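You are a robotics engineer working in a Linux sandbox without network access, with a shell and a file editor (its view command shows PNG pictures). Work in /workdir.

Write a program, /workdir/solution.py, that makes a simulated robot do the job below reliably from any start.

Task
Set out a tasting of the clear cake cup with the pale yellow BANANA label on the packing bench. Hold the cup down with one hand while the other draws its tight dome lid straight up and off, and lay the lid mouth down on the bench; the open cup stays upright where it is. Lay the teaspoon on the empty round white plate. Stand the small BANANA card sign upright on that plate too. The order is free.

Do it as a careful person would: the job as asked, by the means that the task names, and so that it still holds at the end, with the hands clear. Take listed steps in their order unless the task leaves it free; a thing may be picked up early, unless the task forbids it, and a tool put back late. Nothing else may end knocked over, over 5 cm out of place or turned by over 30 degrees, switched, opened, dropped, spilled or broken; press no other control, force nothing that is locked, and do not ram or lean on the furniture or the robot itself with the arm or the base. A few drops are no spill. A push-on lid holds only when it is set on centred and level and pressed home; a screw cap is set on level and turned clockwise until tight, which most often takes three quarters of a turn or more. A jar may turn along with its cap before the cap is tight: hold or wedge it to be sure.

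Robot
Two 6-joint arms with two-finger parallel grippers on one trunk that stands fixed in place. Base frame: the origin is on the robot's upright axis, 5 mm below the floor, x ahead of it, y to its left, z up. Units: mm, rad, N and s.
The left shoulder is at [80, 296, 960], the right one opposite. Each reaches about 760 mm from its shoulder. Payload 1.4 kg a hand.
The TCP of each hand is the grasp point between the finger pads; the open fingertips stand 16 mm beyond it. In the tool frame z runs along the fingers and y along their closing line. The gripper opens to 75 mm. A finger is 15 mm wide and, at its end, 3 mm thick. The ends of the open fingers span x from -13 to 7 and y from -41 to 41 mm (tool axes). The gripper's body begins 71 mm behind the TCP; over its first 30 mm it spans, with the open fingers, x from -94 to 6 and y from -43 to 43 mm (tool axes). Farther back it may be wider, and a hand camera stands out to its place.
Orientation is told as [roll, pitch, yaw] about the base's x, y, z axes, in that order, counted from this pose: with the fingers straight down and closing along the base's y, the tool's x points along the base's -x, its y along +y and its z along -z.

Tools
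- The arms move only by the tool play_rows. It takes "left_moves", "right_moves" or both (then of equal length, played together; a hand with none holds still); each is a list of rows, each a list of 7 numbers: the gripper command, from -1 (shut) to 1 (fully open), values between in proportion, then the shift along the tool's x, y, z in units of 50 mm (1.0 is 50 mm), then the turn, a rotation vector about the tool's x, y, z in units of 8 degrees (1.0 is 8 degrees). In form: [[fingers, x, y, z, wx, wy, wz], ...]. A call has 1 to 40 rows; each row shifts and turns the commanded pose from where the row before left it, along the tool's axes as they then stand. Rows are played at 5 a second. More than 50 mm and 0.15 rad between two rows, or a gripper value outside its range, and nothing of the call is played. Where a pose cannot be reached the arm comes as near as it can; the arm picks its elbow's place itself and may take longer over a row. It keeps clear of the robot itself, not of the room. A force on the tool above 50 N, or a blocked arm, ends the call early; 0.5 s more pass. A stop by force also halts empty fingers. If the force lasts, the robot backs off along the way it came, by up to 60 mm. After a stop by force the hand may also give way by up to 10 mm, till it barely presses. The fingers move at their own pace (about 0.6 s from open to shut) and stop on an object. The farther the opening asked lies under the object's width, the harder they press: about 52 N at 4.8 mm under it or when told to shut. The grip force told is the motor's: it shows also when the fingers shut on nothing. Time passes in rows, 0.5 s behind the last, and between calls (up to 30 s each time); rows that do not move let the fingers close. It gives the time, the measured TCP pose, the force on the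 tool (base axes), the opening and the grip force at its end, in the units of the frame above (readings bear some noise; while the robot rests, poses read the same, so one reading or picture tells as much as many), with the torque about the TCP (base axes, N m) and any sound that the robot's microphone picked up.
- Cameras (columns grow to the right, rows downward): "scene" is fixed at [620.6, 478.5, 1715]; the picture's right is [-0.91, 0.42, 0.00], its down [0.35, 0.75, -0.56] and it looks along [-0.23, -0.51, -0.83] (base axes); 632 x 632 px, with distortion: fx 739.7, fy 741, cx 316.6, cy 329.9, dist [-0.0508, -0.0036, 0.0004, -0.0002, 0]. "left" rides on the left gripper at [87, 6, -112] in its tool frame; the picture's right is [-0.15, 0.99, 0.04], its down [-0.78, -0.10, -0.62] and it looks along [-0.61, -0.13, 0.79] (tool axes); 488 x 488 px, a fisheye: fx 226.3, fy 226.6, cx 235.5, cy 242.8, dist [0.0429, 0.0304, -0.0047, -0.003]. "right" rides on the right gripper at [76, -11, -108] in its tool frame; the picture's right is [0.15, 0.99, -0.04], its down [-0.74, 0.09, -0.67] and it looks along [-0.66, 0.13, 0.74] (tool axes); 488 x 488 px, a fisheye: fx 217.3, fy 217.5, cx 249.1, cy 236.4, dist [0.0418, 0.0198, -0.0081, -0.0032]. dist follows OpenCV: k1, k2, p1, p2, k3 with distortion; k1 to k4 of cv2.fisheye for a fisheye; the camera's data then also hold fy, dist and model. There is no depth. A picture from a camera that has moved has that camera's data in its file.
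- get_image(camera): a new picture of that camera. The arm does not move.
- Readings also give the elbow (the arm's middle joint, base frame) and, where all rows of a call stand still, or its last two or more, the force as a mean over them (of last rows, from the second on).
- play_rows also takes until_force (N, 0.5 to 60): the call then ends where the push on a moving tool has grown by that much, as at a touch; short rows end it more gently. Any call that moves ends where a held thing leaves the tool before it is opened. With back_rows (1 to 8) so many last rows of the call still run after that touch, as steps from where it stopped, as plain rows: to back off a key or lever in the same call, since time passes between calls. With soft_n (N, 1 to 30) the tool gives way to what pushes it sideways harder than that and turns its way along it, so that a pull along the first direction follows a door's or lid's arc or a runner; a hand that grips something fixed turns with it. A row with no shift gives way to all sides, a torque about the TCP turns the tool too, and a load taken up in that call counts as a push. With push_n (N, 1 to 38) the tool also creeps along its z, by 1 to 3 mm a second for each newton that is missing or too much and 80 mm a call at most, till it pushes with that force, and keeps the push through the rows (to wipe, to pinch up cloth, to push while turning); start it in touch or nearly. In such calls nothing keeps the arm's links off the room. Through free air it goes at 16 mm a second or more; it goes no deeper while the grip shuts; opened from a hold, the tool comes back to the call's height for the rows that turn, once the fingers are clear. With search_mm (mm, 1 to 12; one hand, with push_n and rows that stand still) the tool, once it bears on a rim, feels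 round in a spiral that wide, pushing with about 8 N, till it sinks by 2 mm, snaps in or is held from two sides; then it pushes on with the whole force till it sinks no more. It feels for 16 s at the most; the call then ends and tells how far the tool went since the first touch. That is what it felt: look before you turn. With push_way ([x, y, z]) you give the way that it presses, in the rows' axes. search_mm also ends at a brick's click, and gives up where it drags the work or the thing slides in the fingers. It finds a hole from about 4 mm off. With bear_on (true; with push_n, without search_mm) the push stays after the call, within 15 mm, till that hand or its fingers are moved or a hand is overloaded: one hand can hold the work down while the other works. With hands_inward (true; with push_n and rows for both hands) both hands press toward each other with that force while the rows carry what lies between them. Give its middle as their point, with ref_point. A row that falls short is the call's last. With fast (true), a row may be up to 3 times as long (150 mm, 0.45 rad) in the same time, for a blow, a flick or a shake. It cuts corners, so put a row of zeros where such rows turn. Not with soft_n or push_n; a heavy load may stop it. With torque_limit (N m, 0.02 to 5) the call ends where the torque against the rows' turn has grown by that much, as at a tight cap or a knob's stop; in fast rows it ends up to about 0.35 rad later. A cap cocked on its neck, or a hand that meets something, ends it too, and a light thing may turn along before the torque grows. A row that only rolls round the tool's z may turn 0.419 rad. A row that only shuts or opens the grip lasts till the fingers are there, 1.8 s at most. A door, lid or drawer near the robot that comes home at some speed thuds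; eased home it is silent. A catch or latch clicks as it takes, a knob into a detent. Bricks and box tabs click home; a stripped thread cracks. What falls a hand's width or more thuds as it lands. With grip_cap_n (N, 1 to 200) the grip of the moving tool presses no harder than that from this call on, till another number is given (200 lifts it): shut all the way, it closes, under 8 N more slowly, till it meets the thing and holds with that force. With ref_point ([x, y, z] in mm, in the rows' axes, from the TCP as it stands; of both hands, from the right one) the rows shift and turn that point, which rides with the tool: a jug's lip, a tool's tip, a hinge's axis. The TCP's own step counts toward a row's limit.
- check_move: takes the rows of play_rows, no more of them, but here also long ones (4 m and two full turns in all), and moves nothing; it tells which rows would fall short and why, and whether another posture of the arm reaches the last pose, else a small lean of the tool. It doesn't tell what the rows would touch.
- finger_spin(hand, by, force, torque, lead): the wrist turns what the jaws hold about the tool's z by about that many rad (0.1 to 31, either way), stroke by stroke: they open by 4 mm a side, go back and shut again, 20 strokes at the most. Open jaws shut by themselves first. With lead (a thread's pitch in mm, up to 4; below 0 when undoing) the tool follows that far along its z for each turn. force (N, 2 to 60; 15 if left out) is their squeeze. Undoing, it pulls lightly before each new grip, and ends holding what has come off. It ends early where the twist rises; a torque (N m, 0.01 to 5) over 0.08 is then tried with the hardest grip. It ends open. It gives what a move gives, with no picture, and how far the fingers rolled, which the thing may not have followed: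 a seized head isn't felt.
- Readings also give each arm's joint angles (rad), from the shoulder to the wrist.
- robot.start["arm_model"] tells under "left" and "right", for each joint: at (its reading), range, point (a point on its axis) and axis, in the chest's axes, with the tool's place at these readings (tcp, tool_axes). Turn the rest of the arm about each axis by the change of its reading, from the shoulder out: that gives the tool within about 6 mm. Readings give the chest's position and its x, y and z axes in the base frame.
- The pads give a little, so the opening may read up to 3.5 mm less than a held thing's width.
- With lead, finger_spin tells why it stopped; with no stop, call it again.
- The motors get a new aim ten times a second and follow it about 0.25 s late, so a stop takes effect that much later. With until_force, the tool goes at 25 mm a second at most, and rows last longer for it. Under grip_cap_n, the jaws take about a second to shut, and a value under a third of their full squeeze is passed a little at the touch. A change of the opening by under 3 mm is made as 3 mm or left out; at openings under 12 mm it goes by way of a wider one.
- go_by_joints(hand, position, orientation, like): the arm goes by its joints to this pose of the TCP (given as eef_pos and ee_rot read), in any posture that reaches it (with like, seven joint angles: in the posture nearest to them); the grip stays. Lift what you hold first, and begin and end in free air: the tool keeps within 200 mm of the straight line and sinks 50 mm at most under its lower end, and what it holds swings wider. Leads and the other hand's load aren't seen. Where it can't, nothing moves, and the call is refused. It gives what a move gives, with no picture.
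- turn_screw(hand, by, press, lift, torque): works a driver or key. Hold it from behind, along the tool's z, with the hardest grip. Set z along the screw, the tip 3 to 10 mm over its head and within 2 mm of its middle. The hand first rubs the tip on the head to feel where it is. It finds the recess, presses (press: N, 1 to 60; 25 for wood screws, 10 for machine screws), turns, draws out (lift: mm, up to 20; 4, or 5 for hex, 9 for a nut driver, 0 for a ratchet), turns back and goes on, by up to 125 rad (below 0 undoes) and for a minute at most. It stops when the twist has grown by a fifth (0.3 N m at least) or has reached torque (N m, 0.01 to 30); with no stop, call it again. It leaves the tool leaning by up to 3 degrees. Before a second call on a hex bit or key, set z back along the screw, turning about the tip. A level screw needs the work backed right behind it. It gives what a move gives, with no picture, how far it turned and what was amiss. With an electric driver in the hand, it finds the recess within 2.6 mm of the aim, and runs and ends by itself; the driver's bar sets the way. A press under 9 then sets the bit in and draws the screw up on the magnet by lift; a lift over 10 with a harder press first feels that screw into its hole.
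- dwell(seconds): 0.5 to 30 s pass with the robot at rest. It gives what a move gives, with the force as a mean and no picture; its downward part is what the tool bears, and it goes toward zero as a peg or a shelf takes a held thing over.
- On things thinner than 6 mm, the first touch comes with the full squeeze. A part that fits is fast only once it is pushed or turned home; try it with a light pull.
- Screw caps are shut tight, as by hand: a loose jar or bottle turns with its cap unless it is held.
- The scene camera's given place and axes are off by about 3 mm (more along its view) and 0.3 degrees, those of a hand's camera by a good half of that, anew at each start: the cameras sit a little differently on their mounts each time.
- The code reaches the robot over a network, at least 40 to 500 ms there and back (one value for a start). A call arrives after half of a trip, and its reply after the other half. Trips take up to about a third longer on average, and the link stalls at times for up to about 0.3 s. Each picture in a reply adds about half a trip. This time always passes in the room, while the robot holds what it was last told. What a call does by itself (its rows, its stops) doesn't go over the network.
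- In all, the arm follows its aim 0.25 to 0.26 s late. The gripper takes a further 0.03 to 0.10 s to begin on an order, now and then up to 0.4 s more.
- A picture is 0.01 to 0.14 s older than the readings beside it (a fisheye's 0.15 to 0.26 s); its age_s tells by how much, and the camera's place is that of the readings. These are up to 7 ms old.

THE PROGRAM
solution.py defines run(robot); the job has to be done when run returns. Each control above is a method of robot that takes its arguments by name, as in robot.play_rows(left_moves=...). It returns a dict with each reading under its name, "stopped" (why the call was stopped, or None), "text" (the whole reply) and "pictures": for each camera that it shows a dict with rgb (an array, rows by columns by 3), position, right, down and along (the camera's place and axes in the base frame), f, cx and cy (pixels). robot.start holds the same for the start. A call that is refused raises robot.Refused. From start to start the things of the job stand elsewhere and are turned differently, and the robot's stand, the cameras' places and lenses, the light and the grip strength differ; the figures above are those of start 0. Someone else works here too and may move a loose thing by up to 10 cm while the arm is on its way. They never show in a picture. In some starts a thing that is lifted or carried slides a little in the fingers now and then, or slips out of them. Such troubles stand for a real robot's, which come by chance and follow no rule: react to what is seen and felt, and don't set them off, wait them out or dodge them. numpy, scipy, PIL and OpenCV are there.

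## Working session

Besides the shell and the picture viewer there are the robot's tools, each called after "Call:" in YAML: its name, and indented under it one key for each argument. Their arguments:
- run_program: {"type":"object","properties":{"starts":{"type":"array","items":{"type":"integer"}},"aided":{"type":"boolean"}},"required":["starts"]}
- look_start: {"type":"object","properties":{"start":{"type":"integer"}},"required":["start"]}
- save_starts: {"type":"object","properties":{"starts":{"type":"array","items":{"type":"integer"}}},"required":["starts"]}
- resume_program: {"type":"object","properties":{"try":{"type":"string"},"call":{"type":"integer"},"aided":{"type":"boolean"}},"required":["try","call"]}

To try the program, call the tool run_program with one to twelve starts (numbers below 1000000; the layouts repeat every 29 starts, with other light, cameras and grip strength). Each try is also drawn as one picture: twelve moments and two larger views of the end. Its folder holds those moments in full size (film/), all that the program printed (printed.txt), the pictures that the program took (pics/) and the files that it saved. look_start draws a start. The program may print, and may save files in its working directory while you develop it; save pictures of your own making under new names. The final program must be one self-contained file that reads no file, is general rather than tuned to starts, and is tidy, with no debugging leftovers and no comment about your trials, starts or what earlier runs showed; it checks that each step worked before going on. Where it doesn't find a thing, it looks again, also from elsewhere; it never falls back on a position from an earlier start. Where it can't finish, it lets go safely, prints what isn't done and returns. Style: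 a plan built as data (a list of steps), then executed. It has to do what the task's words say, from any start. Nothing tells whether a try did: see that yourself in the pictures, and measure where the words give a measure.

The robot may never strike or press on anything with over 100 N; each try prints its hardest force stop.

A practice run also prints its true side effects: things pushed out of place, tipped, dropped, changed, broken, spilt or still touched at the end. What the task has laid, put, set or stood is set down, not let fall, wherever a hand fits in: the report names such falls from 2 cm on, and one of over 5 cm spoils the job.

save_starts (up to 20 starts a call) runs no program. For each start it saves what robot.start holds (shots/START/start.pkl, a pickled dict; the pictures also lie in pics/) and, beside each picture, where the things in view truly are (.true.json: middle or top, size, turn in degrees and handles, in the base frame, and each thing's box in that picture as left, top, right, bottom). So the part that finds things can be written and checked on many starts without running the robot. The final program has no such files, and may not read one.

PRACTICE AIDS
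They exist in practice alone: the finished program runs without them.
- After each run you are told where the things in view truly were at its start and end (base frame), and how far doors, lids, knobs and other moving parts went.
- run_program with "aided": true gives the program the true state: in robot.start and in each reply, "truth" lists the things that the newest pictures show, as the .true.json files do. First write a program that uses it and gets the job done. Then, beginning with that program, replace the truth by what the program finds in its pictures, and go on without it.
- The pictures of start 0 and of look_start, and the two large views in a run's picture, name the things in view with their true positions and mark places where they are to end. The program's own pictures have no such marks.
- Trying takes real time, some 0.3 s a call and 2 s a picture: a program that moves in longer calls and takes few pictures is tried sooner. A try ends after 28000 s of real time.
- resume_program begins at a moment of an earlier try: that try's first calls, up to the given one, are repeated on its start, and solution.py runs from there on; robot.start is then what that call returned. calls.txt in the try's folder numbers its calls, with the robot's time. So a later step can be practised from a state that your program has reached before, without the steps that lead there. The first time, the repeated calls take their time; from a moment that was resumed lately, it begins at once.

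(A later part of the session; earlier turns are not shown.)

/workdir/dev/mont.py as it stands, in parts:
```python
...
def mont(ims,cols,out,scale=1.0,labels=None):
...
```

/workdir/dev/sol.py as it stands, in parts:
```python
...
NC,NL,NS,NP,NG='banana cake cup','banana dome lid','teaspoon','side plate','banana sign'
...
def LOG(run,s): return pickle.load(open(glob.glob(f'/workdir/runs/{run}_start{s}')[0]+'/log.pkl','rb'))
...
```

```bash
cd /workdir; cat src/20_camera.py src/30_fit.py src/35_shapes.py
```

```text
# ---------------------------------------------------------------- pictures

def blur(image, sigma):
    return cv2.GaussianBlur(image.astype(np.float32), (0, 0), sigma)


def disc(radius):
    size = 2 * int(round(radius)) + 1
    return cv2.getStructuringElement(cv2.MORPH_ELLIPSE, (size, size))


def sample(image, pixels):
    shape = pixels.shape[:-1]
    at = pixels.astype(np.float32).reshape(-1, shape[-1], 2)
    values = cv2.remap(image, at[..., 0], at[..., 1], cv2.INTER_LINEAR, borderMode=cv2.BORDER_REPLICATE)
    return values.reshape(shape + image.shape[2:])


class View:
    """One picture, its camera's geometry, and the layers in which things are sought."""

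    def __init__(self, picture):
        self.rgb = np.ascontiguousarray(picture['rgb'], np.uint8)
        axes = np.array([picture['right'], picture['down'], picture['along']]).T
        self.camera = Pose(picture['position'], Rotation.from_matrix(axes).as_matrix())
        self.focal = np.array([picture['f'], picture.get('fy', picture['f'])])
        self.centre = np.array([picture['cx'], picture['cy']])
        self.lens = np.array(picture.get('dist', np.zeros(5)))
        self.fisheye = picture.get('model') == 'fisheye'
        colours = np.log(blur(self.rgb, 0.7) + 12)
        red, green, blue = cv2.split(colours)
        background = np.log(cv2.medianBlur(self.rgb, 61 if self.fisheye else 45).astype(np.float32) + 12)
        unlike = np.tanh((np.abs(colours - background).mean(-1) / 0.3) ** 2)
        self.layers = {'light': colours.mean(-1), 'blue': blue, 'warm': red - blue, 'yellow': 2 * green - 1.5 * blue,
                       'lemon': 3.5 * green - 2.5 * red - blue, 'unlike': cv2.morphologyEx(unlike, cv2.MORPH_CLOSE, disc(3))}
        self.unhidden = np.zeros(red.shape, np.float32)
        self.unhidden[3:-3, 3:-3] = 1
        if self.fisheye:
            self.unhidden *= cv2.erode((blur(self.rgb.max(-1), 1) > 9).astype(np.uint8), disc(5))

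    def pixels(self, points):
        seen = (points - self.camera.p) @ self.camera.R
        k = self.lens
        if self.fisheye:
            radius = norm(seen[..., :2]) + 1e-9
            angle = np.arctan2(radius, seen[..., 2])
            stretch = np.polyval([k[3], k[2], k[1], k[0], 1], np.minimum(angle ** 2, 1.9))
            flat = seen[..., :2] * (angle * stretch / radius)[..., None]
        else:
            flat = seen[..., :2] / np.maximum(seen[..., 2:], 1)
            square = np.minimum(np.sum(flat ** 2, -1, keepdims=True), 1.5)
            skew = np.array([k[3], k[2]])
            flat = flat * (np.polyval([k[4], k[1], k[0], 1], square) + 2 * (flat @ skew)[..., None]) + square * skew
        return flat * self.focal + self.centre

    def cells(self, points):
        cells = np.clip(self.pixels(points).round(), 0, np.array(self.unhidden.shape[::-1]) - 1).astype(int)
        return cells[..., 1], cells[..., 0]

    def at(self, image, points):
        return image[self.cells(points)]

    def outline(self, points):
        return cv2.convexHull(np.clip(self.pixels(points), -3000, 3000).round().astype(np.int32))

    def hide(self, points, margin=3):
        """Marks the part of the picture that a convex body covers."""
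        hull = self.outline(points)
        cv2.fillConvexPoly(self.unhidden, hull, 0)
        cv2.polylines(self.unhidden, [hull], True, 0, 2 * margin + 1)


# ---------------------------------------------------------------- fitting a shape's edges to a picture

# An edge shows in one layer as a 'step' (lighter inside), a 'border' (lighter on either side) or a 'ridge'.
Edge = namedtuple('Edge', 'points tangents layer kind contrast weight')
# Quality is the share of the shape's edges that the picture bears out beyond chance; parts tells it for each edge.
Sighting = namedtuple('Sighting', 'pose quality parts')


def lathe(*profile):
    return np.concatenate([radius * heading(np.arange(0, 360, 5)) + UP * z for radius, z in profile])


def along(line, step):
    """Evenly spaced points on a polyline, and its tangents there."""
    lengths = np.r_[0, np.cumsum(norm(np.diff(line, axis=0)))]
    marks = np.arange(step / 2, lengths[-1], step) + np.array([[-step / 3], [0], [step / 3]])
    before, points, after = np.stack([np.interp(marks, lengths, axis) for axis in np.transpose(line)], -1)
    return points, unit(after - before)


def around(loop, step):
    return along(np.r_[loop, loop[:1]], step)


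def flattened(points, eye):
    ahead = unit(UP * 30 - eye)
    across = unit(np.cross((0.01, 0.02, 1), ahead))
    seen = (points - eye) @ np.c_[across, np.cross(ahead, across), ahead]
    return (1000 * seen[:, :2] / np.maximum(seen[:, 2:], 1)).astype(np.float32)


def silhouette(solid, eye, step):
    return around(solid[cv2.convexHull(flattened(solid, eye), returnPoints=False)[:, 0]], step)


def beside(solid, eye, points, tangents):
    """The part of an edge that lies outside a convex solid's silhouette."""
    hull = cv2.convexHull(flattened(solid, eye))
    keep = np.array([cv2.pointPolygonTest(hull, spot.tolist(), True) < -8 for spot in flattened(points, eye)])
    return points[keep], tangents[keep]


def edge_peaks(view, edge, pixels, normals, span):
    """How well the picture shows this kind of edge along each normal, in half pixels up to `span` either way."""
    lines = pixels[:, None] + np.arange(-span - 3, span + 3.1, 0.5)[:, None] * normals[:, None]
    sideways = (normals[:, ::-1] * (-1, 1))[:, None]
    values = np.mean([sample(view.layers[edge.layer], lines + k * sideways) for k in (-1.3, 0, 1.3)], 0)
    if edge.kind == 'ridge':
        signal = values[:, 5:-5] - np.maximum(values[:, :-10], values[:, 10:])
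    else:
        signal = values[:, 3:-7] - values[:, 7:-3]
    signal = (np.abs(signal) if edge.kind == 'border' else signal) / edge.contrast
    middle = signal[:, 1:-1]
    peaks = (middle >= signal[:, :-2]) & (middle > signal[:, 2:]) & (middle > 0)
    return peaks * middle ** 2 / (1 + middle ** 2) * sample(view.unhidden, lines[:, 6:-6])


def widened(peaks, width):
    wide = peaks.copy()
    for k in range(1, min(int(2.5 * width) + 1, peaks.shape[1])):
        fade = np.exp(-0.5 * (k / width) ** 2)
        np.maximum(wide[:, k:], peaks[:, :-k] * fade, out=wide[:, k:])
        np.maximum(wide[:, :-k], peaks[:, k:] * fade, out=wide[:, :-k])
    wide[:, [0, -1]] = 0
    return wide


def pixel_spread(slopes, covariance):
    return np.median(np.sqrt(np.sum(slopes @ covariance * slopes, 1)))


def best_change(peaks, weights, slopes, covariance, penalty):
    """Cross-entropy search for the small change of pose that lays the most edge points on peaks."""
    dice = np.random.default_rng(0)
    mean, (count, length) = np.zeros(6), peaks.shape
    for _ in range(14):
        table = widened(peaks, max(1.4, 0.7 * pixel_spread(slopes, covariance)))
        trials = mean + dice.standard_normal((500, 6)) @ np.linalg.cholesky(covariance).T
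        trials[0] = mean
        columns = 2 * trials @ slopes.T + (length - 1) / 2
        support = sample(table, np.stack(np.broadcast_arrays(columns, np.arange(count)), -1))
        best = trials[np.argsort(penalty(trials) - support @ weights)[:50]]
        scatter = best - (0.6 * best.mean(0) + 0.4 * mean)
        mean, covariance = best.mean(0), scatter.T @ scatter / len(best) + 0.05 * covariance
    return mean, support[0] - table[:, [1, 2, -3, -2]].mean(1)


def fit(view, shape, pose, shift=7.0, lean=2.0, spin=6.0):
    """Refines a pose, known to about so many mm and degrees, on the edges that `shape(eye)` predicts."""
    sway = np.r_[np.cross(np.eye(3), pose.p - view.camera.p).T, np.eye(3)] * (0.04 if view.fisheye else 0.005)
    prior = np.diag(np.r_[shift, shift, min(shift, 7), np.radians([lean, lean, spin])] ** 2) + sway @ sway.T
    stiffness, total = np.linalg.inv(prior), np.zeros(6)

    def penalty(changes):
        return 0.5 * np.sum((changes + total) @ stiffness * (changes + total), 1)

    for narrowing in (1, 0.3, 0.12):
        edges = shape(pose.inverse().place(view.camera.p))
        owner = np.repeat(np.arange(len(edges)), [len(edge.points) for edge in edges])
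        points = pose.place(np.concatenate([edge.points for edge in edges]))
        tangents = np.concatenate([edge.tangents for edge in edges]) @ pose.R.T
        pixels = view.pixels(points)
        normals = unit(view.pixels(points + 0.1 * tangents) - pixels)[:, ::-1] * (1, -1)
        drift = np.sum((view.pixels(points + 0.1 * np.eye(3)[:, None]) - pixels) * normals, -1).T / 0.1
        slopes = np.c_[drift, np.cross(points - pose.p, drift)]
        span = int(np.clip(2.5 * narrowing * pixel_spread(slopes, prior), 8, 60))
        peaks = np.concatenate([edge_peaks(view, edges[k], pixels[owner == k], normals[owner == k], span)
                                for k in np.unique(owner)]).astype(np.float32)
        weights = np.array([edge.weight for edge in edges])[owner]
        change, support = best_change(peaks, weights, slopes, prior * narrowing ** 2, penalty)
        pose = Pose(pose.p + change[:3], from_rotvec(change[3:]) @ pose.R)
        total += change
    shown = sample(view.unhidden, pixels)
    quality = support @ weights / max(shown @ weights, 0.5 * weights.sum())
    parts = np.bincount(owner, support, len(edges)) / np.maximum(np.bincount(owner, shown, len(edges)), 6)
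    return Sighting(pose, quality, parts)


# ---------------------------------------------------------------- the things' shapes, with their origins underneath

# The cup's x points to the label. The lid's shape is told in the cup's axes.
CUP_HEIGHT, FLANGE_HEIGHT, CAKE_TOP, LID_TOP, LID_RADIUS = 56.0, 58.5, 64.0, 93.0, 55.5
CUP_WALL = lathe((44.5, 0), (46.5, 2), (49.8, 56))
FLANGE = lathe((54, 54.8), (54, 58.8), (53, 59.8))
CAKE = lathe((37.6, 4), (39.8, 12), (40, 35), (37.5, 50), (30.6, 60), (22, 64))
LABEL = vector((17, 27, 36, 43.5, 48, 50.7), 7.4, (94.8, 94.8, 88, 80, 71, 63))
MIRROR = np.array([1, -1, 1])

PLATE_RADIUS, PLATE_HEIGHT, PLATE_FLOOR = 100.0, 20.0, 9.0
PLATE_RIM = lathe((PLATE_RADIUS, PLATE_HEIGHT - 1))

# The spoon's x points to its bowl.
SPOON_BOWL = heading(np.arange(-160, 161, 20)) * (22.5, 14.2, 0) + (47, 0, 9)
SPOON_HANDLE = vector((22, 10, -10, -40, -62, -70), (1.5, 1.5, 2.3, 3.4, 4, 2), (10.2, 12.5, 9.2, 3.5, 3, 3))
SPOON_OUTLINE = np.r_[SPOON_BOWL, SPOON_HANDLE, SPOON_HANDLE[::-1] * MIRROR][::-1]

# The sign's card runs along its x and leans back, toward its y, over the foot.
SIGN_LEAN = 15.5
SIGN_CARD = vector((-43.5, -43.5, 43.5, 43.5), (-13, 0, 0, -13), (3, 49, 49, 3))
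SIGN_FOOT = vector((-43.5, -43.5, 43.5, 43.5), (-13, 14.5, 14.5, -13), 3)


def label_edge(points, tangents):
    return Edge(np.r_[points, points * MIRROR], np.r_[tangents, -tangents], 'yellow', 'step', 0.15, 1.0)


def lid_edges(eye):
    points, tangents = along(LABEL, 2.5)
    facing = np.sum(np.cross(tangents, (0, 1, 0)) * unit(eye - points), 1)
    shown = np.abs(facing) > 0.2
    return [label_edge(points[shown], (tangents * np.sign(facing)[:, None])[shown]),
            Edge(*around(lathe((28, 92.4)), 4), 'blue', 'ridge', 0.04, 0.6),
            Edge(*silhouette(FLANGE, eye, 4), 'blue', 'step', 0.05, 1.0)]


def cup_edges(eye):
    return lid_edges(eye) + [Edge(*beside(FLANGE, eye, *silhouette(CUP_WALL, eye, 4)), 'blue', 'step', 0.05, 1.0),
                             Edge(*silhouette(CAKE, eye, 4), 'warm', 'step', 0.15, 0.6)]


def plate_edges(eye):
    return [Edge(*silhouette(PLATE_RIM, eye, 5), 'light', 'step', 0.1, 1.0)]


def spoon_edges(eye):
    outline = around(SPOON_OUTLINE, 3)
    return [Edge(*outline, 'unlike', 'step', 0.25, 1.0), Edge(*outline, 'light', 'border', 0.15, 0.5)]


def sign_edges(eye):
    edges = []
    for a, b, weight in zip(SIGN_CARD, SIGN_CARD[1:], (0.7, 1.0, 0.7)):
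        points, tangents = along(np.array([a, b]), 3)
        half = 1.9 * unit(np.cross(b - a, eye - a))
        edges.append(Edge(np.r_[points + half, points - half], np.r_[-tangents, tangents], 'blue', 'step', 0.06, weight))
    return edges + [Edge(*along(SIGN_CARD[[0, 3]], 3), 'blue', 'border', 0.06, 0.7),
                    Edge(*beside(SIGN_CARD, eye, *along(SIGN_FOOT, 3)), 'blue', 'border', 0.04, 0.7)]


def stands_out(view, layer, pose, points, percentile=50):
    """How much more of a layer these points of a thing show than its surroundings."""
    surroundings = view.at(view.layers[layer], pose.place(lathe((60, 0), (80, 0))))
    return np.percentile(view.at(view.layers[layer], pose.place(points)), percentile) - np.median(surroundings)


def ramp(value, low, high):
    return np.clip((value - low) / (high - low), 0, 1)


def label_colours(view, pose):
    middle = along(LABEL * (1, 0, 1), 2)[0]
    label = np.concatenate([middle + (0, y, 0) for y in (-5, 0, 5)])
    return ramp(stands_out(view, 'lemon', pose, label, (40, 60, 80)).mean(), 0.02, 0.2)


def cup_colours(view, pose):
    return ramp(stands_out(view, 'warm', pose, lathe((15, 35), (30, 35)), 70), 0.1, 0.25) * label_colours(view, pose)


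def plate_colours(view, pose):
    light = view.at(view.layers['light'], pose.place(np.array([lathe((80, 15)), lathe((130, 0))])))
    return ramp(np.median(light[0] - light[1]), 0.03, 0.12)


def spoon_colours(view, pose):
    bowl = np.concatenate([SPOON_BOWL * share + SPOON_BOWL.mean(0) * (1 - share) for share in (0.2, 0.5, 0.8)])
    dark, bright = stands_out(view, 'light', pose, bowl, (15, 95))
    colourless = ramp(stands_out(view, 'warm', pose, bowl, 70), 0.3, 0.15)
    return ramp(dark, -0.2, -0.5) * ramp(bright - dark, 0.15, 0.45) * colourless


def sign_colours(view, pose):
    """The card is yellow from the front and plain from behind, and its rim is light."""
    x, z = combinations(np.arange(-36, 37, 8), (8, 16, 24, 32))
    front = -turn('x', -SIGN_LEAN)[:, 1] @ unit(pose.inverse().place(view.camera.p) - SIGN_CARD.mean(0))
    yellow = stands_out(view, 'warm', pose, vector(x, (z - 49) * np.tan(np.radians(SIGN_LEAN)), z), 65)
    face = ramp(yellow, 0.05, 0.2) if front > 0.15 else ramp(yellow, 0.25, 0.1) if front < 0 else 1
    return face * ramp(stands_out(view, 'light', pose, along(SIGN_CARD[1:3], 3)[0], 25), -0.9, -0.3)


# A sketch is a few edges that look alike from every side. A thing counts as seen from its least quality on.
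Thing = namedtuple('Thing', 'name shape colours solid sketch yaws least_quality')

CUP = Thing('banana cake cup', cup_edges, cup_colours, lathe((46, 0), (LID_RADIUS, 58), (46, 78), (28, LID_TOP)),
            [Edge(*around(lathe((54, 57))[::-1], 24), 'blue', 'step', 0.04, 1.0),
             Edge(*around(lathe((39, 35))[::-1], 24), 'warm', 'step', 0.1, 1.5)], np.arange(0, 360, 12), 0.2)
PLATE = Thing('plate', plate_edges, plate_colours, lathe((95, 0), (PLATE_RADIUS + 2, PLATE_HEIGHT)),
              [Edge(*around(PLATE_RIM[::-1], 16), 'light', 'step', 0.1, 1.0)], np.zeros(1), 0.45)
SPOON = Thing('teaspoon', spoon_edges, spoon_colours, SPOON_OUTLINE,
              [Edge(*around(SPOON_OUTLINE, 11), 'unlike', 'step', 0.2, 1.0)], np.arange(0, 360, 8), 0.2)
SIGN = Thing('sign', sign_edges, sign_colours, np.r_[SIGN_CARD, SIGN_FOOT],
             [Edge(*along(SIGN_CARD, 11), 'blue', 'ridge', 0.03, 1.0),
              Edge(*around(SIGN_CARD, 13), 'yellow', 'border', 0.04, 1.0)], np.arange(0, 360, 10), 0.2)
```

```bash
cd /workdir; cat src/40_find.py src/50_arms.py
```

```text
# ---------------------------------------------------------------- finding things in a picture

def grid(centre, reach_x, reach_y, step=6.0):
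    x, y = combinations(np.arange(-reach_x, reach_x + 1, step), np.arange(-reach_y, reach_y + 1, step))
    return centre + vector(x, y, 0)


def bare_surface(view, places):
    """The pixels that show the light, even surface on which most of these places lie."""
    light = blur(np.log(cv2.medianBlur(view.rgb, 5).mean(-1) + 12), 1)
    even = (cv2.morphologyEx(light, cv2.MORPH_GRADIENT, disc(2)) < 0.085) & (view.unhidden > 0)
    count, regions = cv2.connectedComponents(cv2.erode(even.astype(np.uint8), disc(2)), connectivity=4)
    hits = view.at(regions, places)
    sizes = np.bincount(hits, minlength=count) * (np.arange(count) > 0)
    shades = np.bincount(hits, view.at(light, places), count) / np.maximum(np.bincount(hits, minlength=count), 1)
    main = np.argmax(sizes * np.exp(shades))
    alike = (sizes > 0.1 * sizes[main]) & (np.abs(shades - shades[main]) < 0.25)
    return cv2.dilate(alike[regions].astype(np.float32), disc(3))


def edge_maps(view, edge, tolerance):
    """For 16 directions of its normal: how well this kind of edge shows near each pixel, beyond the clutter there."""
    column, row = np.meshgrid(*[np.arange(-8.0, 9.0)] * 2)
    maps = []
    for x, y, _ in heading(np.arange(16) * 22.5):
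        across, lengthwise = x * column + y * row, x * row - y * column
        bells = [np.exp(-0.5 * ((across - offset) / 0.7) ** 2 - 0.5 * (lengthwise / 3) ** 2)
                 for offset in ((0, -3, 3) if edge.kind == 'ridge' else (-1.5, 1.5))]
        inside, *outside = [cv2.filter2D(view.layers[edge.layer], -1, bell / bell.sum()) for bell in bells]
        signal = (inside - np.max(outside, 0)) / edge.contrast
        signal = (signal if edge.kind == 'border' else np.maximum(signal, 0)) ** 2
        maps.append(cv2.dilate(signal / (1 + signal) * view.unhidden, disc(tolerance)))
    return np.array(maps) - 0.5 * blur(np.mean(maps, 0), 2 * tolerance)


def likely_poses(view, thing, places, calm):
    """For each yaw, the few distinct places at which the thing's sketch suits the picture best, with scores."""
    scores = np.zeros((len(thing.yaws), len(places)))
    slopes = np.moveaxis(view.pixels(places + np.eye(3)[:, None]) - view.pixels(places), 0, 1)
    for edge in thing.sketch:
        maps = edge_maps(view, edge, 3)
        for score, axes in zip(scores, turn('z', thing.yaws)):
            direction = np.round(azimuth(edge.tangents @ axes.T @ slopes) / 22.5 - 4).astype(int) % 16
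            row, column = view.cells(places[:, None] + edge.points @ axes.T)
            score += edge.weight * calm * maps[direction, row, column].sum(1)
    for score, yaw in zip(scores, thing.yaws):
        for _ in range(5):
            if score.max(initial=0) > 0:
                place = places[np.argmax(score)]
                yield score.max(), upright(place, yaw)
                score[norm(places - place) < 40] = 0


def foreground(view, bare):
    """The pixels within the bare surface's bounds that show something else."""
    bounds = np.zeros(bare.shape, np.uint8)
    if bare.any():
        cv2.fillConvexPoly(bounds, cv2.convexHull(cv2.findNonZero(bare)), 1)
    light = blur(view.layers['light'], 0.8)
    lines = cv2.morphologyEx(light, cv2.MORPH_GRADIENT, disc(1)) > 0.06
    return np.argwhere(cv2.erode(bounds * view.unhidden, disc(3)) * (bare == 0) * lines)[:, ::-1]


def explained(view, thing, pose, clutter):
    """The share of the foreground in and near the thing's outline that lies within it."""
    corners = view.outline(pose.place(thing.solid))[:, 0]
    outward = unit(np.roll(corners, -1, 0) - corners)[:, ::-1] * (1, -1)
    clutter = clutter[np.all((clutter > corners.min(0) - 25) & (clutter < corners.max(0) + 25), 1)]
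    outside = (clutter @ outward.T - np.sum(corners * outward, 1)).max(1)
    return (np.sum(outside < 4) + 20) / (np.sum(outside < 25) + 25)


def search(view, thing, places):
    """Sightings of a thing that may stand at any of these places, the best first."""
    near = norm(places - view.camera.p) < 2.4 * view.focal[0]
    places = places[near & (view.at(view.unhidden, places + UP * 20) > 0)]
    bare = bare_surface(view, places)
    clutter, calm = np.zeros((0, 2)), np.ones(len(places))
    if thing is not PLATE:
        ring = view.cells(places[:, None] + lathe((75, 10))[::3])
        clutter, calm = foreground(view, bare), bare[ring].sum(1) / (view.unhidden[ring].sum(1) + 2)

    def trust(pose):
        return thing.colours(view, pose) * explained(view, thing, pose, clutter)

    guesses = sorted(likely_poses(view, thing, places[calm > 0.25], calm[calm > 0.25] ** 0.5),
                     key=lambda guess: -guess[0] * (trust(guess[1]) + 0.1))
    sightings = [fit(view, thing.shape, pose, shift=4) for _, pose in guesses[:10]]
    sightings = [sighting._replace(quality=sighting.quality * trust(sighting.pose)) for sighting in sightings]
    return sorted(sightings, key=lambda sighting: -sighting.quality)


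# ---------------------------------------------------------------- moving the arms

FULL_OPENING = 75.0
FULL_SQUEEZE = 200.0
ROWS_PER_CALL = 40


class Setback(Exception):
    """A step did not go as it should."""


class Body:
    """The robot with its newest readings."""

    def __init__(self, robot):
        self.robot = robot
        self.readings = robot.start
        self.left, self.right = self.arms = Arm(self, 'left'), Arm(self, 'right')

    def play(self, paths, **options):
        """Plays equally long lists of commanded poses, one for each arm that moves."""
        moves = {f'{arm.side}_moves': arm.rows(path) for arm, path in paths.items()}
        try:
            self.readings = self.robot.play_rows(**moves, **options)
        except self.robot.Refused as refusal:
            raise Setback(f'a move was refused: {refusal}') from refusal
        stopped = self.readings['stopped']
        for arm, path in paths.items():
            fell_short = any(key.startswith(f'{arm.side} hand out of reach') for key in self.readings)
            arm.command = arm.pose if stopped or fell_short else path[-1]
        if stopped:
            raise Setback(f'a move was stopped: {stopped}')

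    def view(self, camera):
        return View(self.robot.get_image(camera=camera)['pictures'][camera])


class Arm:
    def __init__(self, body, side):
        self.body, self.side = body, side
        self.command = self.pose
        self.opening = self.width

    def reading(self, name):
        return self.body.readings[f'{self.side}_{name}']

    @property
    def pose(self):
        axes = Rotation.from_euler('xyz', self.reading('ee_rot')).as_matrix() @ np.diag([-1, 1, -1])
        return Pose(self.reading('eef_pos'), axes)

    @property
    def width(self):
        return self.reading('width')

    def view(self):
        view = self.body.view(self.side)
        for part in hand_parts(self.width)[:3]:
            view.hide(self.pose.place(part))
        return view

    def rows(self, path):
        fingers = float(np.clip(2 * self.opening / FULL_OPENING - 1, -1, 1))
        steps = [before.inverse() @ after for before, after in zip([self.command] + path, path)]
        return [[fingers, *(step.p / 50).tolist(), *(np.degrees(to_rotvec(step.R)) / 8).tolist()] for step in steps]

    def follow(self, way, pace):
        """Moves the commanded pose through the given ones, by at most `pace` mm a row."""
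        way = [self.command] + way
        gaps = np.array([a.gap(b) for a, b in zip(way, way[1:])])
        marks = np.r_[0, np.cumsum(np.maximum(gaps[:, 0] / pace, gaps[:, 1] / min(7.5, pace / 2)) + 1e-6)]
        stops = np.interp(np.linspace(0, marks[-1], int(np.ceil(marks[-1])) + 1)[1:], marks, np.arange(len(way)))
        legs = np.minimum(stops.astype(int), len(way) - 2)
        path = [way[leg].toward(way[leg + 1], stop - leg) for leg, stop in zip(legs, stops)]
        for first in range(0, len(path), ROWS_PER_CALL):
            self.body.play({self: path[first:first + ROWS_PER_CALL]})

    def glide(self, target, pace=10.0):
        """Goes straight to a pose, allowing for the lag that the joints have now."""
        aim = Pose(self.command.p + target.p - self.pose.p, target.R @ self.pose.R.T @ self.command.R)
        self.follow([tool_pose(self.side, within_limits(joints_for(self.side, aim)))], pace)

    def reach(self, target, within=1.5, pace=10.0):
        """Goes to a pose and nudges the sticking joints till the readings show it there (mm and degrees)."""
        if max(self.pose.gap(target)) > 8:
            self.glide(target, pace)
        per_degree = np.radians([1, 1, 1, *np.degrees([1, 1, 1])])[:, None]
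        for _ in range(10):
            if max(self.pose.gap(target)) < within:
                break
            joints = within_limits(joints_for(self.side, self.command))
            slopes = jacobian(self.side, joints) * per_degree
            miss = np.r_[target.p - self.pose.p, np.degrees(to_rotvec(target.R @ self.pose.R.T))]
            nudge = np.linalg.solve(slopes.T @ slopes + 0.25 * np.eye(6), slopes.T @ miss)
            self.follow([tool_pose(self.side, within_limits(joints + 0.85 * nudge))], pace)

    def travel(self, target, floor, pace=35.0):
        """Swings to a pose by the joints, raised at the shoulder so that the hand passes above `floor`."""
        ends = [within_limits(joints_for(self.side, pose)) for pose in (self.command, target)]
        joints = np.linspace(*ends, 25)
        lifts = np.arange(40.0)[:, None] * np.array([0, -1, 0, 0, 0, 0])
        lowest = tool_pose(self.side, joints[:, None] + lifts).place(hand_points(self.width))[..., 2].min(-1)
        joints = joints + lifts[np.argmax(lowest >= floor, 1)]
        joints = np.r_[np.linspace(ends[0], joints[0], 6), joints, np.linspace(joints[-1], ends[1], 6)]
        self.follow([tool_pose(self.side, q) for q in joints], pace)

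    def grip(self, opening, squeeze=FULL_SQUEEZE):
        self.opening = opening
        self.body.play({self: [self.command] * 2}, grip_cap_n=squeeze)
```

```bash
cd /workdir; cat dev/sol.py dev/dbg.py dev/f3.py dev/mk.sh dev/c2.py dev/c2.sh; cat dev/f1.py
```

```text
import glob,sys,pickle,time,json
sys.path.insert(0,'/workdir/dev')
for _f in sorted(glob.glob('/workdir/src/[0-9]*.py')): exec(compile(open(_f).read(),_f,'exec'))
from truth import T as TR,S as ST
from mont import mont
np.set_printoptions(precision=1, suppress=True, linewidth=200)
NC,NL,NS,NP,NG='banana cake cup','banana dome lid','teaspoon','side plate','banana sign'
def tpose(t,n):
    x=t[n]; return upright(np.r_[x['centre'][:2],x['foot_top_z'][0]+(.5 if n==NC else 0)],x['yaw']-(90 if n in(NC,NL) else 0))
def LOG(run,s): return pickle.load(open(glob.glob(f'/workdir/runs/{run}_start{s}')[0]+'/log.pkl','rb'))
def rp(d,h): return Pose(d[h+'_eef_pos'],Rotation.from_euler('xyz',d[h+'_ee_rot']).as_matrix()@np.diag([-1,1,-1]))
def V(e):
    v=View(e['pic'])
    if e['cam']!='scene':
        for part in hand_parts(e['read'][e['cam']+'_width'])[:3]: v.hide(rp(e['read'],e['cam']).place(part))
    return v
def crop(v,p,mm,size=400,pts=None):
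    c=v.pixels(p); r=max(8,int(mm*v.focal[0]/norm(p-v.camera.p))); S=size/(2*r)
    M=np.array([[S,0,size/2-S*c[0]],[0,S,size/2-S*c[1]]])
    im=cv2.warpAffine(v.rgb[...,::-1].copy(),M,(size,size),flags=cv2.INTER_CUBIC)
    if pts is not None:
        for u in (v.pixels(pts)-c)*S+size/2: cv2.circle(im,(int(round(u[0])),int(round(u[1]))),1,(0,0,255),-1)
    return im


# ---- DEV ONLY
import pickle, time
np.set_printoptions(precision=1, suppress=True, linewidth=200)
NC,NL,NS,NP,NG='banana cake cup','banana dome lid','teaspoon','side plate','banana sign'
def say(*a):
    with open('dbg.txt','a') as f: print(*a,file=f)
class Spy:
    def __init__(s, robot):
        s.r=robot; s.start=robot.start; s.Refused=robot.Refused; s.log=[]; s.truth={}; s.tag=''; s.n=0; s.moves=[]
        s.take(robot.start)
    def take(s,d):
        if 'left_eef_pos' in d: s.last={k:v for k,v in d.items() if k not in('pictures','arm_model')}
        for t in d.get('truth',[]): s.truth[t['name']]=t
        return d
    def play_rows(s,**k):
        s.n+=1; d=s.take(s.r.play_rows(**k)); s.moves.append((k,s.last))
        extra=[(k,v) for k,v in d.items() if k not in s.start and k not in('stopped','truth') and 'mean' not in k and 'joints allow' not in k]
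        if d['stopped'] or extra: say('   !',s.n,d['stopped'],extra)
        return d
    def get_image(s,camera):
        s.n+=1; d=s.take(s.r.get_image(camera=camera)); s.log.append(dict(tag=s.tag,n=s.n,cam=camera,pic=d['pictures'][camera],read=s.last,truth=dict(s.truth))); return d
    def pose(s,n):
        x=s.truth[n]; return upright(np.r_[x['centre'][:2],x['foot_top_z'][0]+(.5 if n==NC else 0)],x['yaw']-(90 if n in(NC,NL) else 0))
    def tell(s,*names):
        return ' | '.join(f"{n.split()[-1]} {s.truth[n]['centre']} y{s.truth[n]['yaw']} t{s.truth[n]['tilt']}" for n in names if n in s.truth)
    def save(s): pickle.dump(s.log,open('log.pkl','wb')); pickle.dump(s.moves,open('moves.pkl','wb'))
def lookout(side):
    s=1 if side=='left' else -1
    return Pose((380,330*s,1130),pointing(-20*s,57))
def begin(robot):
    spy=Spy(robot); b=Body(spy)
    for a in b.arms:
        if a.pose.p[2]<1000: a.follow([a.command.raised(1010-a.pose.p[2])],35)
    for a in b.arms: a.travel(lookout(a.side),1020)
    return spy,b
def plan_opening(cup):
    az,dn,ta=combinations(np.arange(18,360,36),[40,45,50,55],np.arange(-20,21,5))
    H=Pose(R=turn('z',az))@Pose((-25,0,35),turn('x',ta)@pointing(0,dn,180))@Pose((-7,0,-16))
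    okh=(slack('left',cup@H)>3)&(slack('left',cup@H.shifted(-heading(az)*30))>2)&(H.place(hand_points(75))[...,2].min(1)>2)
    ch=np.abs(ta)*2+.5*np.abs(dn-45)+1e4*~okh
    fa,off,ro=combinations(np.arange(0,360,36),[-12,-6,0,6,12],[-90])
    P=Pose(R=turn('z',fa+off))@Pose((-64,0,FLANGE_HEIGHT),pointing(0,1,ro))@Pose((3,0,0))
    cp=np.abs(off)*1.5+1e4*(slack('right',cup@P)<6)
    th=wrap((fa+off)[None]-az[:,None])
    c=ch[:,None]+cp[None]+.4*np.abs(th-90)+1e4*(th<80)
    i,j=np.unravel_index(np.argmin(c),c.shape)
    say('plan',c[i,j],'az',az[i],'dn',dn[i],'tau',ta[i],'th',th[i,j],'off',off[j],joints_for('left',cup@H[i]),joints_for('right',cup@P[j]))
    return H[i],heading(az[i]),P[j],heading((fa+off)[j])
def servo(spy,arm,cup,G,way,steps):
    for back,up in steps:
        n=spy.n; T=G.shifted(-way*back+UP*up); arm.reach(cup@T,within=1.2 if back<10 else 3); n=spy.n-n
        s=fit(arm.view(),cup_edges,cup,shift=5); cup=s.pose; rel=cup.inverse()@arm.pose
        F=upright((0,0,0),azimuth(way)).R
        say(' ',arm.side,back,'n',n,'miss',(rel.p-T.p)@F,np.degrees(to_rotvec(rel.R@T.R.T))@F,'q%.2f'%s.quality,spy.tell(NC))
    return cup
def run(robot):
    spy,b=begin(robot); b.view('scene')
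    try: work(spy,b)
    except Setback as e: say('SETBACK',e)
    spy.save()
def work(spy,b):
    cup0=spy.pose(NC); bench=cup0.p[2]; L,R=b.arms
    H,hw,P,pw=plan_opening(cup0)
    spy.tag='hold'
    L.travel(cup0@H.shifted(-hw*50+UP*35),bench+110)
    cup=fit(L.view(),cup_edges,spy.pose(NC)).pose
    cupL=servo(spy,L,cup,H,hw,((25,5),(10,0),(3,0),(0,0)))
    for cap in (4,30,200): L.grip(0,cap); say('  w',L.width)
    spy.tag='pinch'
    R.opening=22; R.travel(cup0@P.shifted(-pw*45+UP*35),bench+110)
    cup=fit(R.view(),cup_edges,spy.pose(NC)).pose
    cupR=servo(spy,R,cup,P,pw,((22,3),(10,0),(0,0)))
    for cap in (5,200): R.grip(0,cap); say('  w',R.width)
    R.view(); say(spy.tell(NC,NL))
    q={a:joints_for(a.side,a.command) for a in b.arms}; z0={a:a.pose.p for a in b.arms}
    u,v=cup0.R@hw,cup0.R@pw
    spy.tag='pull'
    for pull in np.arange(0,25,1.5):
        press=12+.8*pull
        W={L:(-UP*press,np.cross(-v*min(45*pull,600),-UP)),R:(UP*pull,np.cross(-u*min(45*pull,600),UP))}
        T={a:tool_pose(a.side,within_limits(q[a]+deflection(a.side,q[a],*W[a]))) for a in b.arms}
        b.play({a:[a.command.toward(T[a],k/3) for k in (1,2,3)] for a in b.arms})
        heard=b.readings.get('heard')
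        R.view(); say('P',pull,L.pose.p-z0[L],R.pose.p-z0[R],L.width,R.width,spy.tell(NC,NL))
        if heard: break
    b.play({L:[L.command.toward(tool_pose('left',q[L]),k/5) for k in range(1,6)]})
    L.grip(75); L.view(); b.view('scene'); say(spy.tell(NC,NL))
#!/bin/bash
# usage: mk.sh [experiment.py]
cd /workdir
if [ -n "$1" ]; then cat src/[0-9]*.py dev/dbg.py dev/$1 > solution.py; else cat src/[0-9]*.py > solution.py; fi
python3 -m py_compile solution.py && wc -l solution.py
exec(open('/workdir/dev/sol.py').read())
TH={'cup':(CUP,NC),'plate':(PLATE,NP),'spoon':(SPOON,NS),'sign':(SIGN,NG)}
for w in sys.argv[1:]:
  thing,N=TH[w]; print(w); t0=time.time(); cnt=0; ims=[]; lab=[]
  for s in range(12):
    o=[]
    for e in LOG('010',s)[:3]:
        if e['cam']==('left' if w=='sign' else 'right') and w!='plate': continue
        v=V(e); T=tpose(e['truth'],N); cnt+=1
        if w in('spoon','sign'):
            v.hide(fit(v,plate_edges,tpose(e['truth'],NP)).pose.place(lathe((100,0),(102,20))),4); v.hide(fit(v,cup_edges,tpose(e['truth'],NC)).pose.place(CUP.solid),2)
        S=search(v,thing,grid(np.array([530,-50,T.p[2]]),230,570))
        good=[norm(np.cross(unit(x.pose.p-v.camera.p),T.p-v.camera.p))<(15 if e['cam']=='scene' else 35) and (w=='plate' or abs(wrap(x.pose.yaw-T.yaw))<18) for x in S]
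        g=max([(x.quality,-i) for i,(x,k) in enumerate(zip(S,good)) if k],default=(0,-9)); b=max([(x.quality,norm(x.pose.p-T.p)) for x,k in zip(S,good) if not k],default=(0,0))
        o.append('%s %.2f(%d) bad %.2f@%3d%s'%(e['cam'][0],g[0],-g[1],*b,'!' if b[0]>g[0] else ' ')+(' dz%3d'%(S[-g[1]].pose.p[2]-T.p[2]) if g[0] else ''))
        if b[0]>g[0]*.85 or g[0]<.15:
            p=[x.pose for x in S if x.quality==b[0]][:1]; p=p[0] if p else T
            ims.append(crop(v,p.place((0,0,15)),110,190,p.place(np.concatenate([e.points[::2] for e in thing.shape(p.inverse().place(v.camera.p))])))); ims.append(crop(v,T.place((0,0,15)),110,190)); lab+=['%d%s %.2f'%(s,e['cam'][0],b[0]),'T %.2f'%g[0]]
    print('%2d'%s,' | '.join(o))
  print((time.time()-t0)/cnt)
  if ims: mont(ims[:40],10,f'/workdir/dev/z_{w}.png',1,lab)
export OMP_NUM_THREADS=1 OPENBLAS_NUM_THREADS=1; cd /workdir; rm -f dev/z_*.png
(python3 dev/c2.py $1 > /tmp/a.txt 2>&1 & python3 dev/c2.py $2 > /tmp/b.txt 2>&1; wait)
python3 -c "
import cv2,numpy as np,glob
cv2.imwrite('/workdir/dev/z.png',np.vstack([cv2.imread(f) for f in sorted(glob.glob('/workdir/dev/z_*.png'))]))"
def lookout(side):
    s=1 if side=='left' else -1
    return Pose((380,330*s,1130),pointing(-20*s,57))
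def begin(robot):
    spy=Spy(robot); b=Body(spy)
    for a in b.arms:
        if a.pose.p[2]<1000: a.follow([a.command.raised(1010-a.pose.p[2])],35)
    for a in b.arms: a.travel(lookout(a.side),1020)
    return spy,b
def run(robot):
    spy,b=begin(robot)
    spy.tag='survey'; b.view('scene'); b.left.view(); b.right.view()
    bench=spy.truth[NP]['foot_top_z'][0]
    az,dn,ta=combinations([0,180],np.arange(45,136,5),np.arange(-45,46,5))
    G=Pose(R=turn('z',az)@turn('x',ta)@pointing(0,dn))
    for arm,name,h in ((b.left,NS,16),(b.right,NG,45)):
        P=spy.pose(name).raised(h)@G; Q=P@Pose((0,0,-45))
        ok=(slack(arm.side,P)>3)&(slack(arm.side,Q)>3)
        i=np.argmin(np.abs(ta)*2+np.abs(dn-90)+1000*~ok); print(name,ok[i],az[i],dn[i],ta[i])
        arm.opening=40; arm.travel(Q[i],bench+110); n=spy.n; arm.reach(Q[i]); print(spy.n-n,arm.pose.gap(Q[i]))
        spy.tag=name; arm.view()
        c=spy.pose(NP).p; a=azimuth(c-SHOULDER[arm.side])
        D=np.arange(80,20,-5); T=Pose(c+UP*70-heading(a)*30,pointing(a,D)); i=np.argmax(slack(arm.side,T)>3); print('plate',D[i],slack(arm.side,T)[i])
        if slack(arm.side,T)[i]>0:
            arm.travel(T[i],bench+110); spy.tag=NP; arm.view()
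        arm.travel(lookout(arm.side),bench+110)
    spy.save()
```

View /workdir/start0/pics/000_scene.png

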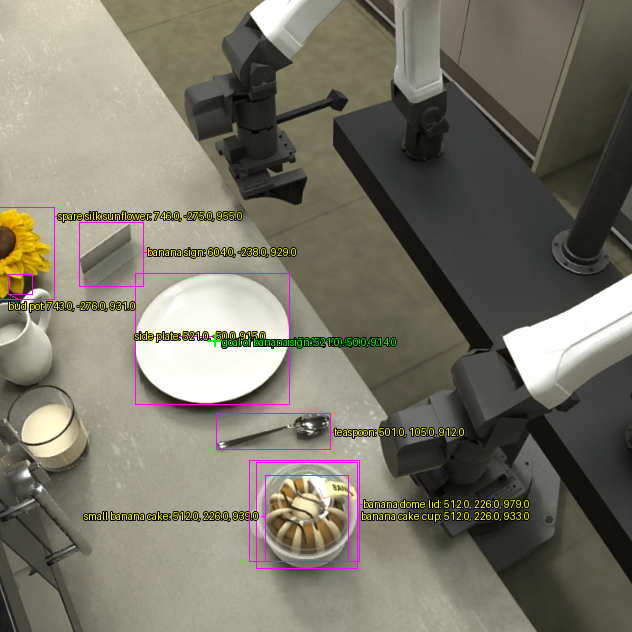

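```bash
cd /workdir; cat dev/truth.py dev/mont.py dev/show.py; python3 - <<'E'
exec(open('/workdir/dev/sol.py').read())
for s in range(29):
    t=TR[s]
    print(s,' | '.join('%s %s y%d'%(n.split()[-1],np.array(t[n]['centre']).round().astype(int),t[n]['yaw']) if n in t else n+' -' for n in (NC,NS,NP,NG)))
print(TR[0].keys())
E
```

```text
import json,pickle
def T(s):
    t={}
    for c in ('left','right','scene'):
        for x in json.load(open(f'/workdir/shots/{s}/pics/000_{c}.true.json'))['things']: t[x['name']]=x
    return t
def S(s): return pickle.load(open(f'/workdir/shots/{s}/start.pkl','rb'))
import sys,cv2,numpy as np
def mont(ims,cols,out,scale=1.0,labels=None):
    ims=[cv2.resize(i,None,fx=scale,fy=scale,interpolation=cv2.INTER_AREA if scale<1 else cv2.INTER_CUBIC) for i in ims]
    h=max(i.shape[0] for i in ims);w=max(i.shape[1] for i in ims)
    rows=(len(ims)+cols-1)//cols
    M=np.zeros((rows*h,cols*w,3),np.uint8)
    for k,i in enumerate(ims):
        r,c=divmod(k,cols);M[r*h:r*h+i.shape[0],c*w:c*w+i.shape[1]]=i
        if labels is not None: cv2.putText(M,str(labels[k]),(c*w+4,r*h+18),0,0.6,(0,0,255),2)
    cv2.imwrite(out,M)
import sys,glob
sys.path.insert(0,'/workdir/dev')
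from mont import *
def last(): return sorted(glob.glob('/workdir/runs/*'))[-1]
if __name__=='__main__':
    pat=sys.argv[1] if len(sys.argv)>1 else '*'
    cols=int(sys.argv[2]) if len(sys.argv)>2 else 3
    sc=float(sys.argv[3]) if len(sys.argv)>3 else 1
    fs=[f for f in sorted(glob.glob(last()+f'/pics/{pat}.png')) if '/000_' not in f]
    ims=[cv2.imread(f) for f in fs]
    if len(sys.argv)>4:
        x0,y0,x1,y1=map(int,sys.argv[4].split(',')); ims=[i[y0:y1,x0:x1] for i in ims]
    mont(ims,cols,'/workdir/dev/z.png',sc,[f.split('/')[-1][:-4] for f in fs])Traceback (most recent call last):
  File "<stdin>", line 3, in <module>
TypeError: 'function' object is not subscriptable
```

```bash
cd /workdir; python3 - <<'E'
exec(open('/workdir/dev/sol.py').read())
for s in range(29):
    t=TR(s)
    print(s,' | '.join('%s %s y%d'%(n.split()[-1],np.array(t[n]['centre']).round().astype(int),t[n]['yaw']) if n in t else n+' -' for n in (NC,NS,NP,NG)))
print(TR(0).keys())
ims=[];lab=[]
for s in (1,6,7,8):
    for e in LOG('010',s)[:3]:
        ims.append(cv2.resize(e['pic']['rgb'][...,::-1],(488,488),interpolation=cv2.INTER_AREA)); lab.append(f"{s} {e['cam']}")
mont(ims,3,'dev/z.png',1,lab)
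E
```

```text
0 cup [512 226 933] y-97 | teaspoon [501 105 912] y168 | plate [521 -50 915] y94 | sign [ 604 -238  929] y22
1 cup [551 293 933] y-76 | teaspoon [458 120 912] y176 | plate [537 -34 915] y12 | sign [ 515 -254  929] y-121
2 cup [551 234 919] y-87 | teaspoon [553 118 898] y5 | plate [495 -54 901] y11 | sign [ 556 -291  916] y32
3 cup [537 323 937] y-76 | teaspoon [521 182 916] y-145 | plate [511 -54 919] y92 | sign [ 503 -332  933] y92
4 cup [518 263 938] y-79 | teaspoon [569 113 917] y-56 | plate [543 -49 920] y102 | sign [ 584 -225  934] y15
5 cup [563 204 929] y-98 | teaspoon [539  33 908] y-4 | plate [ 484 -140  911] y91 | sign [ 544 -360  926] y-40
6 cup [592 240 934] y-69 | teaspoon [525  67 913] y-30 | plate [ 549 -160  916] y89 | sign [ 641 -328  931] y128
7 cup [511 146 938] y-79 | teaspoon [409  35 917] y135 | plate [ 460 -155  920] y89 | sign [ 514 -306  935] y-132
8 cup [532 207 936] y-109 | teaspoon [402 137 915] y81 | plate [433 -55 918] y9 | sign [ 465 -252  933] y133
9 cup [628 318 927] y-91 | teaspoon [597 178 906] y19 | plate [547 -65 909] y74 | sign [ 514 -249  924] y-85
10 cup [530 148 929] y-81 | teaspoon [442  79 908] y84 | plate [ 515 -150  911] y-45 | sign [ 538 -318  926] y-108
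11 cup [547 204 930] y-87 | teaspoon [413 108 909] y101 | plate [ 475 -241  912] y-102 | sign [ 550 -412  926] y-176
12 cup [556 232 930] y-80 | teaspoon [531  78 909] y152 | plate [443 -65 912] y60 | sign [ 351 -303  927] y-129
13 cup [560 272 924] y-111 | teaspoon [461 116 904] y17 | plate [473 -97 906] y-9 | sign [ 446 -258  922] y129
14 cup [626 349 931] y-108 | teaspoon [573 223 910] y-176 | plate [591  19 913] y95 | sign [ 554 -268  928] y-118
15 cup [560 266 938] y-67 | teaspoon [619 184 917] y7 | plate [ 548 -105  920] y100 | sign [ 449 -288  934] y-49
16 cup [644 302 932] y-88 | teaspoon [549 245 911] y136 | plate [630 -79 914] y0 | sign [ 619 -272  929] y159
17 cup [495 225 931] y-92 | teaspoon [493  90 910] y16 | plate [490 -83 913] y6 | sign [ 516 -277  927] y9
18 cup [567 274 937] y-103 | teaspoon [525 103 916] y-50 | plate [530 -65 919] y76 | sign [ 555 -336  933] y-175
19 cup [605 212 932] y-89 | teaspoon [467  59 911] y66 | plate [562 -91 914] y86 | sign [ 478 -302  930] y-152
20 cup [561 320 925] y-103 | teaspoon [582 103 904] y-165 | plate [468 -44 907] y95 | sign [ 410 -278  922] y48
21 cup [526 153 936] y-84 | teaspoon [449  46 915] y-19 | plate [ 506 -169  918] y-86 | sign [ 524 -355  934] y58
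22 cup [524 137 934] y-78 | teaspoon [431 -20 913] y-139 | plate [ 469 -172  916] y98 | sign [ 451 -317  930] y-11
23 cup [510 287 927] y-90 | teaspoon [513 144 906] y143 | plate [492 -77 909] y121 | sign [ 523 -272  924] y163
24 cup [609 214 922] y-106 | teaspoon [503 142 901] y-69 | plate [ 556 -138  904] y-18 | sign [ 536 -321  920] y-175
25 cup [655 243 931] y-87 | teaspoon [633  58 911] y-144 | plate [ 578 -101  913] y174 | sign [ 549 -284  929] y-5
26 cup [541 259 931] y-74 | teaspoon [560 127 910] y-140 | plate [530 -89 913] y-169 | sign [ 508 -244  927] y120
27 cup [523 143 932] y-94 | teaspoon [477 -24 911] y163 | plate [ 504 -177  914] y85 | sign [ 521 -389  929] y35
28 cup [577 120 919] y-113 | teaspoon [559 -34 898] y-20 | plate [ 510 -245  901] y11 | sign [ 449 -462  915] y12
dict_keys(['banana cake cup', 'teaspoon', 'side plate', 'banana sign', 'small banana cake', 'banana dome lid', 'left bench cupboard door', 'right bench cupboard door', 'spare silk sunflower', 'bud pot'])
```

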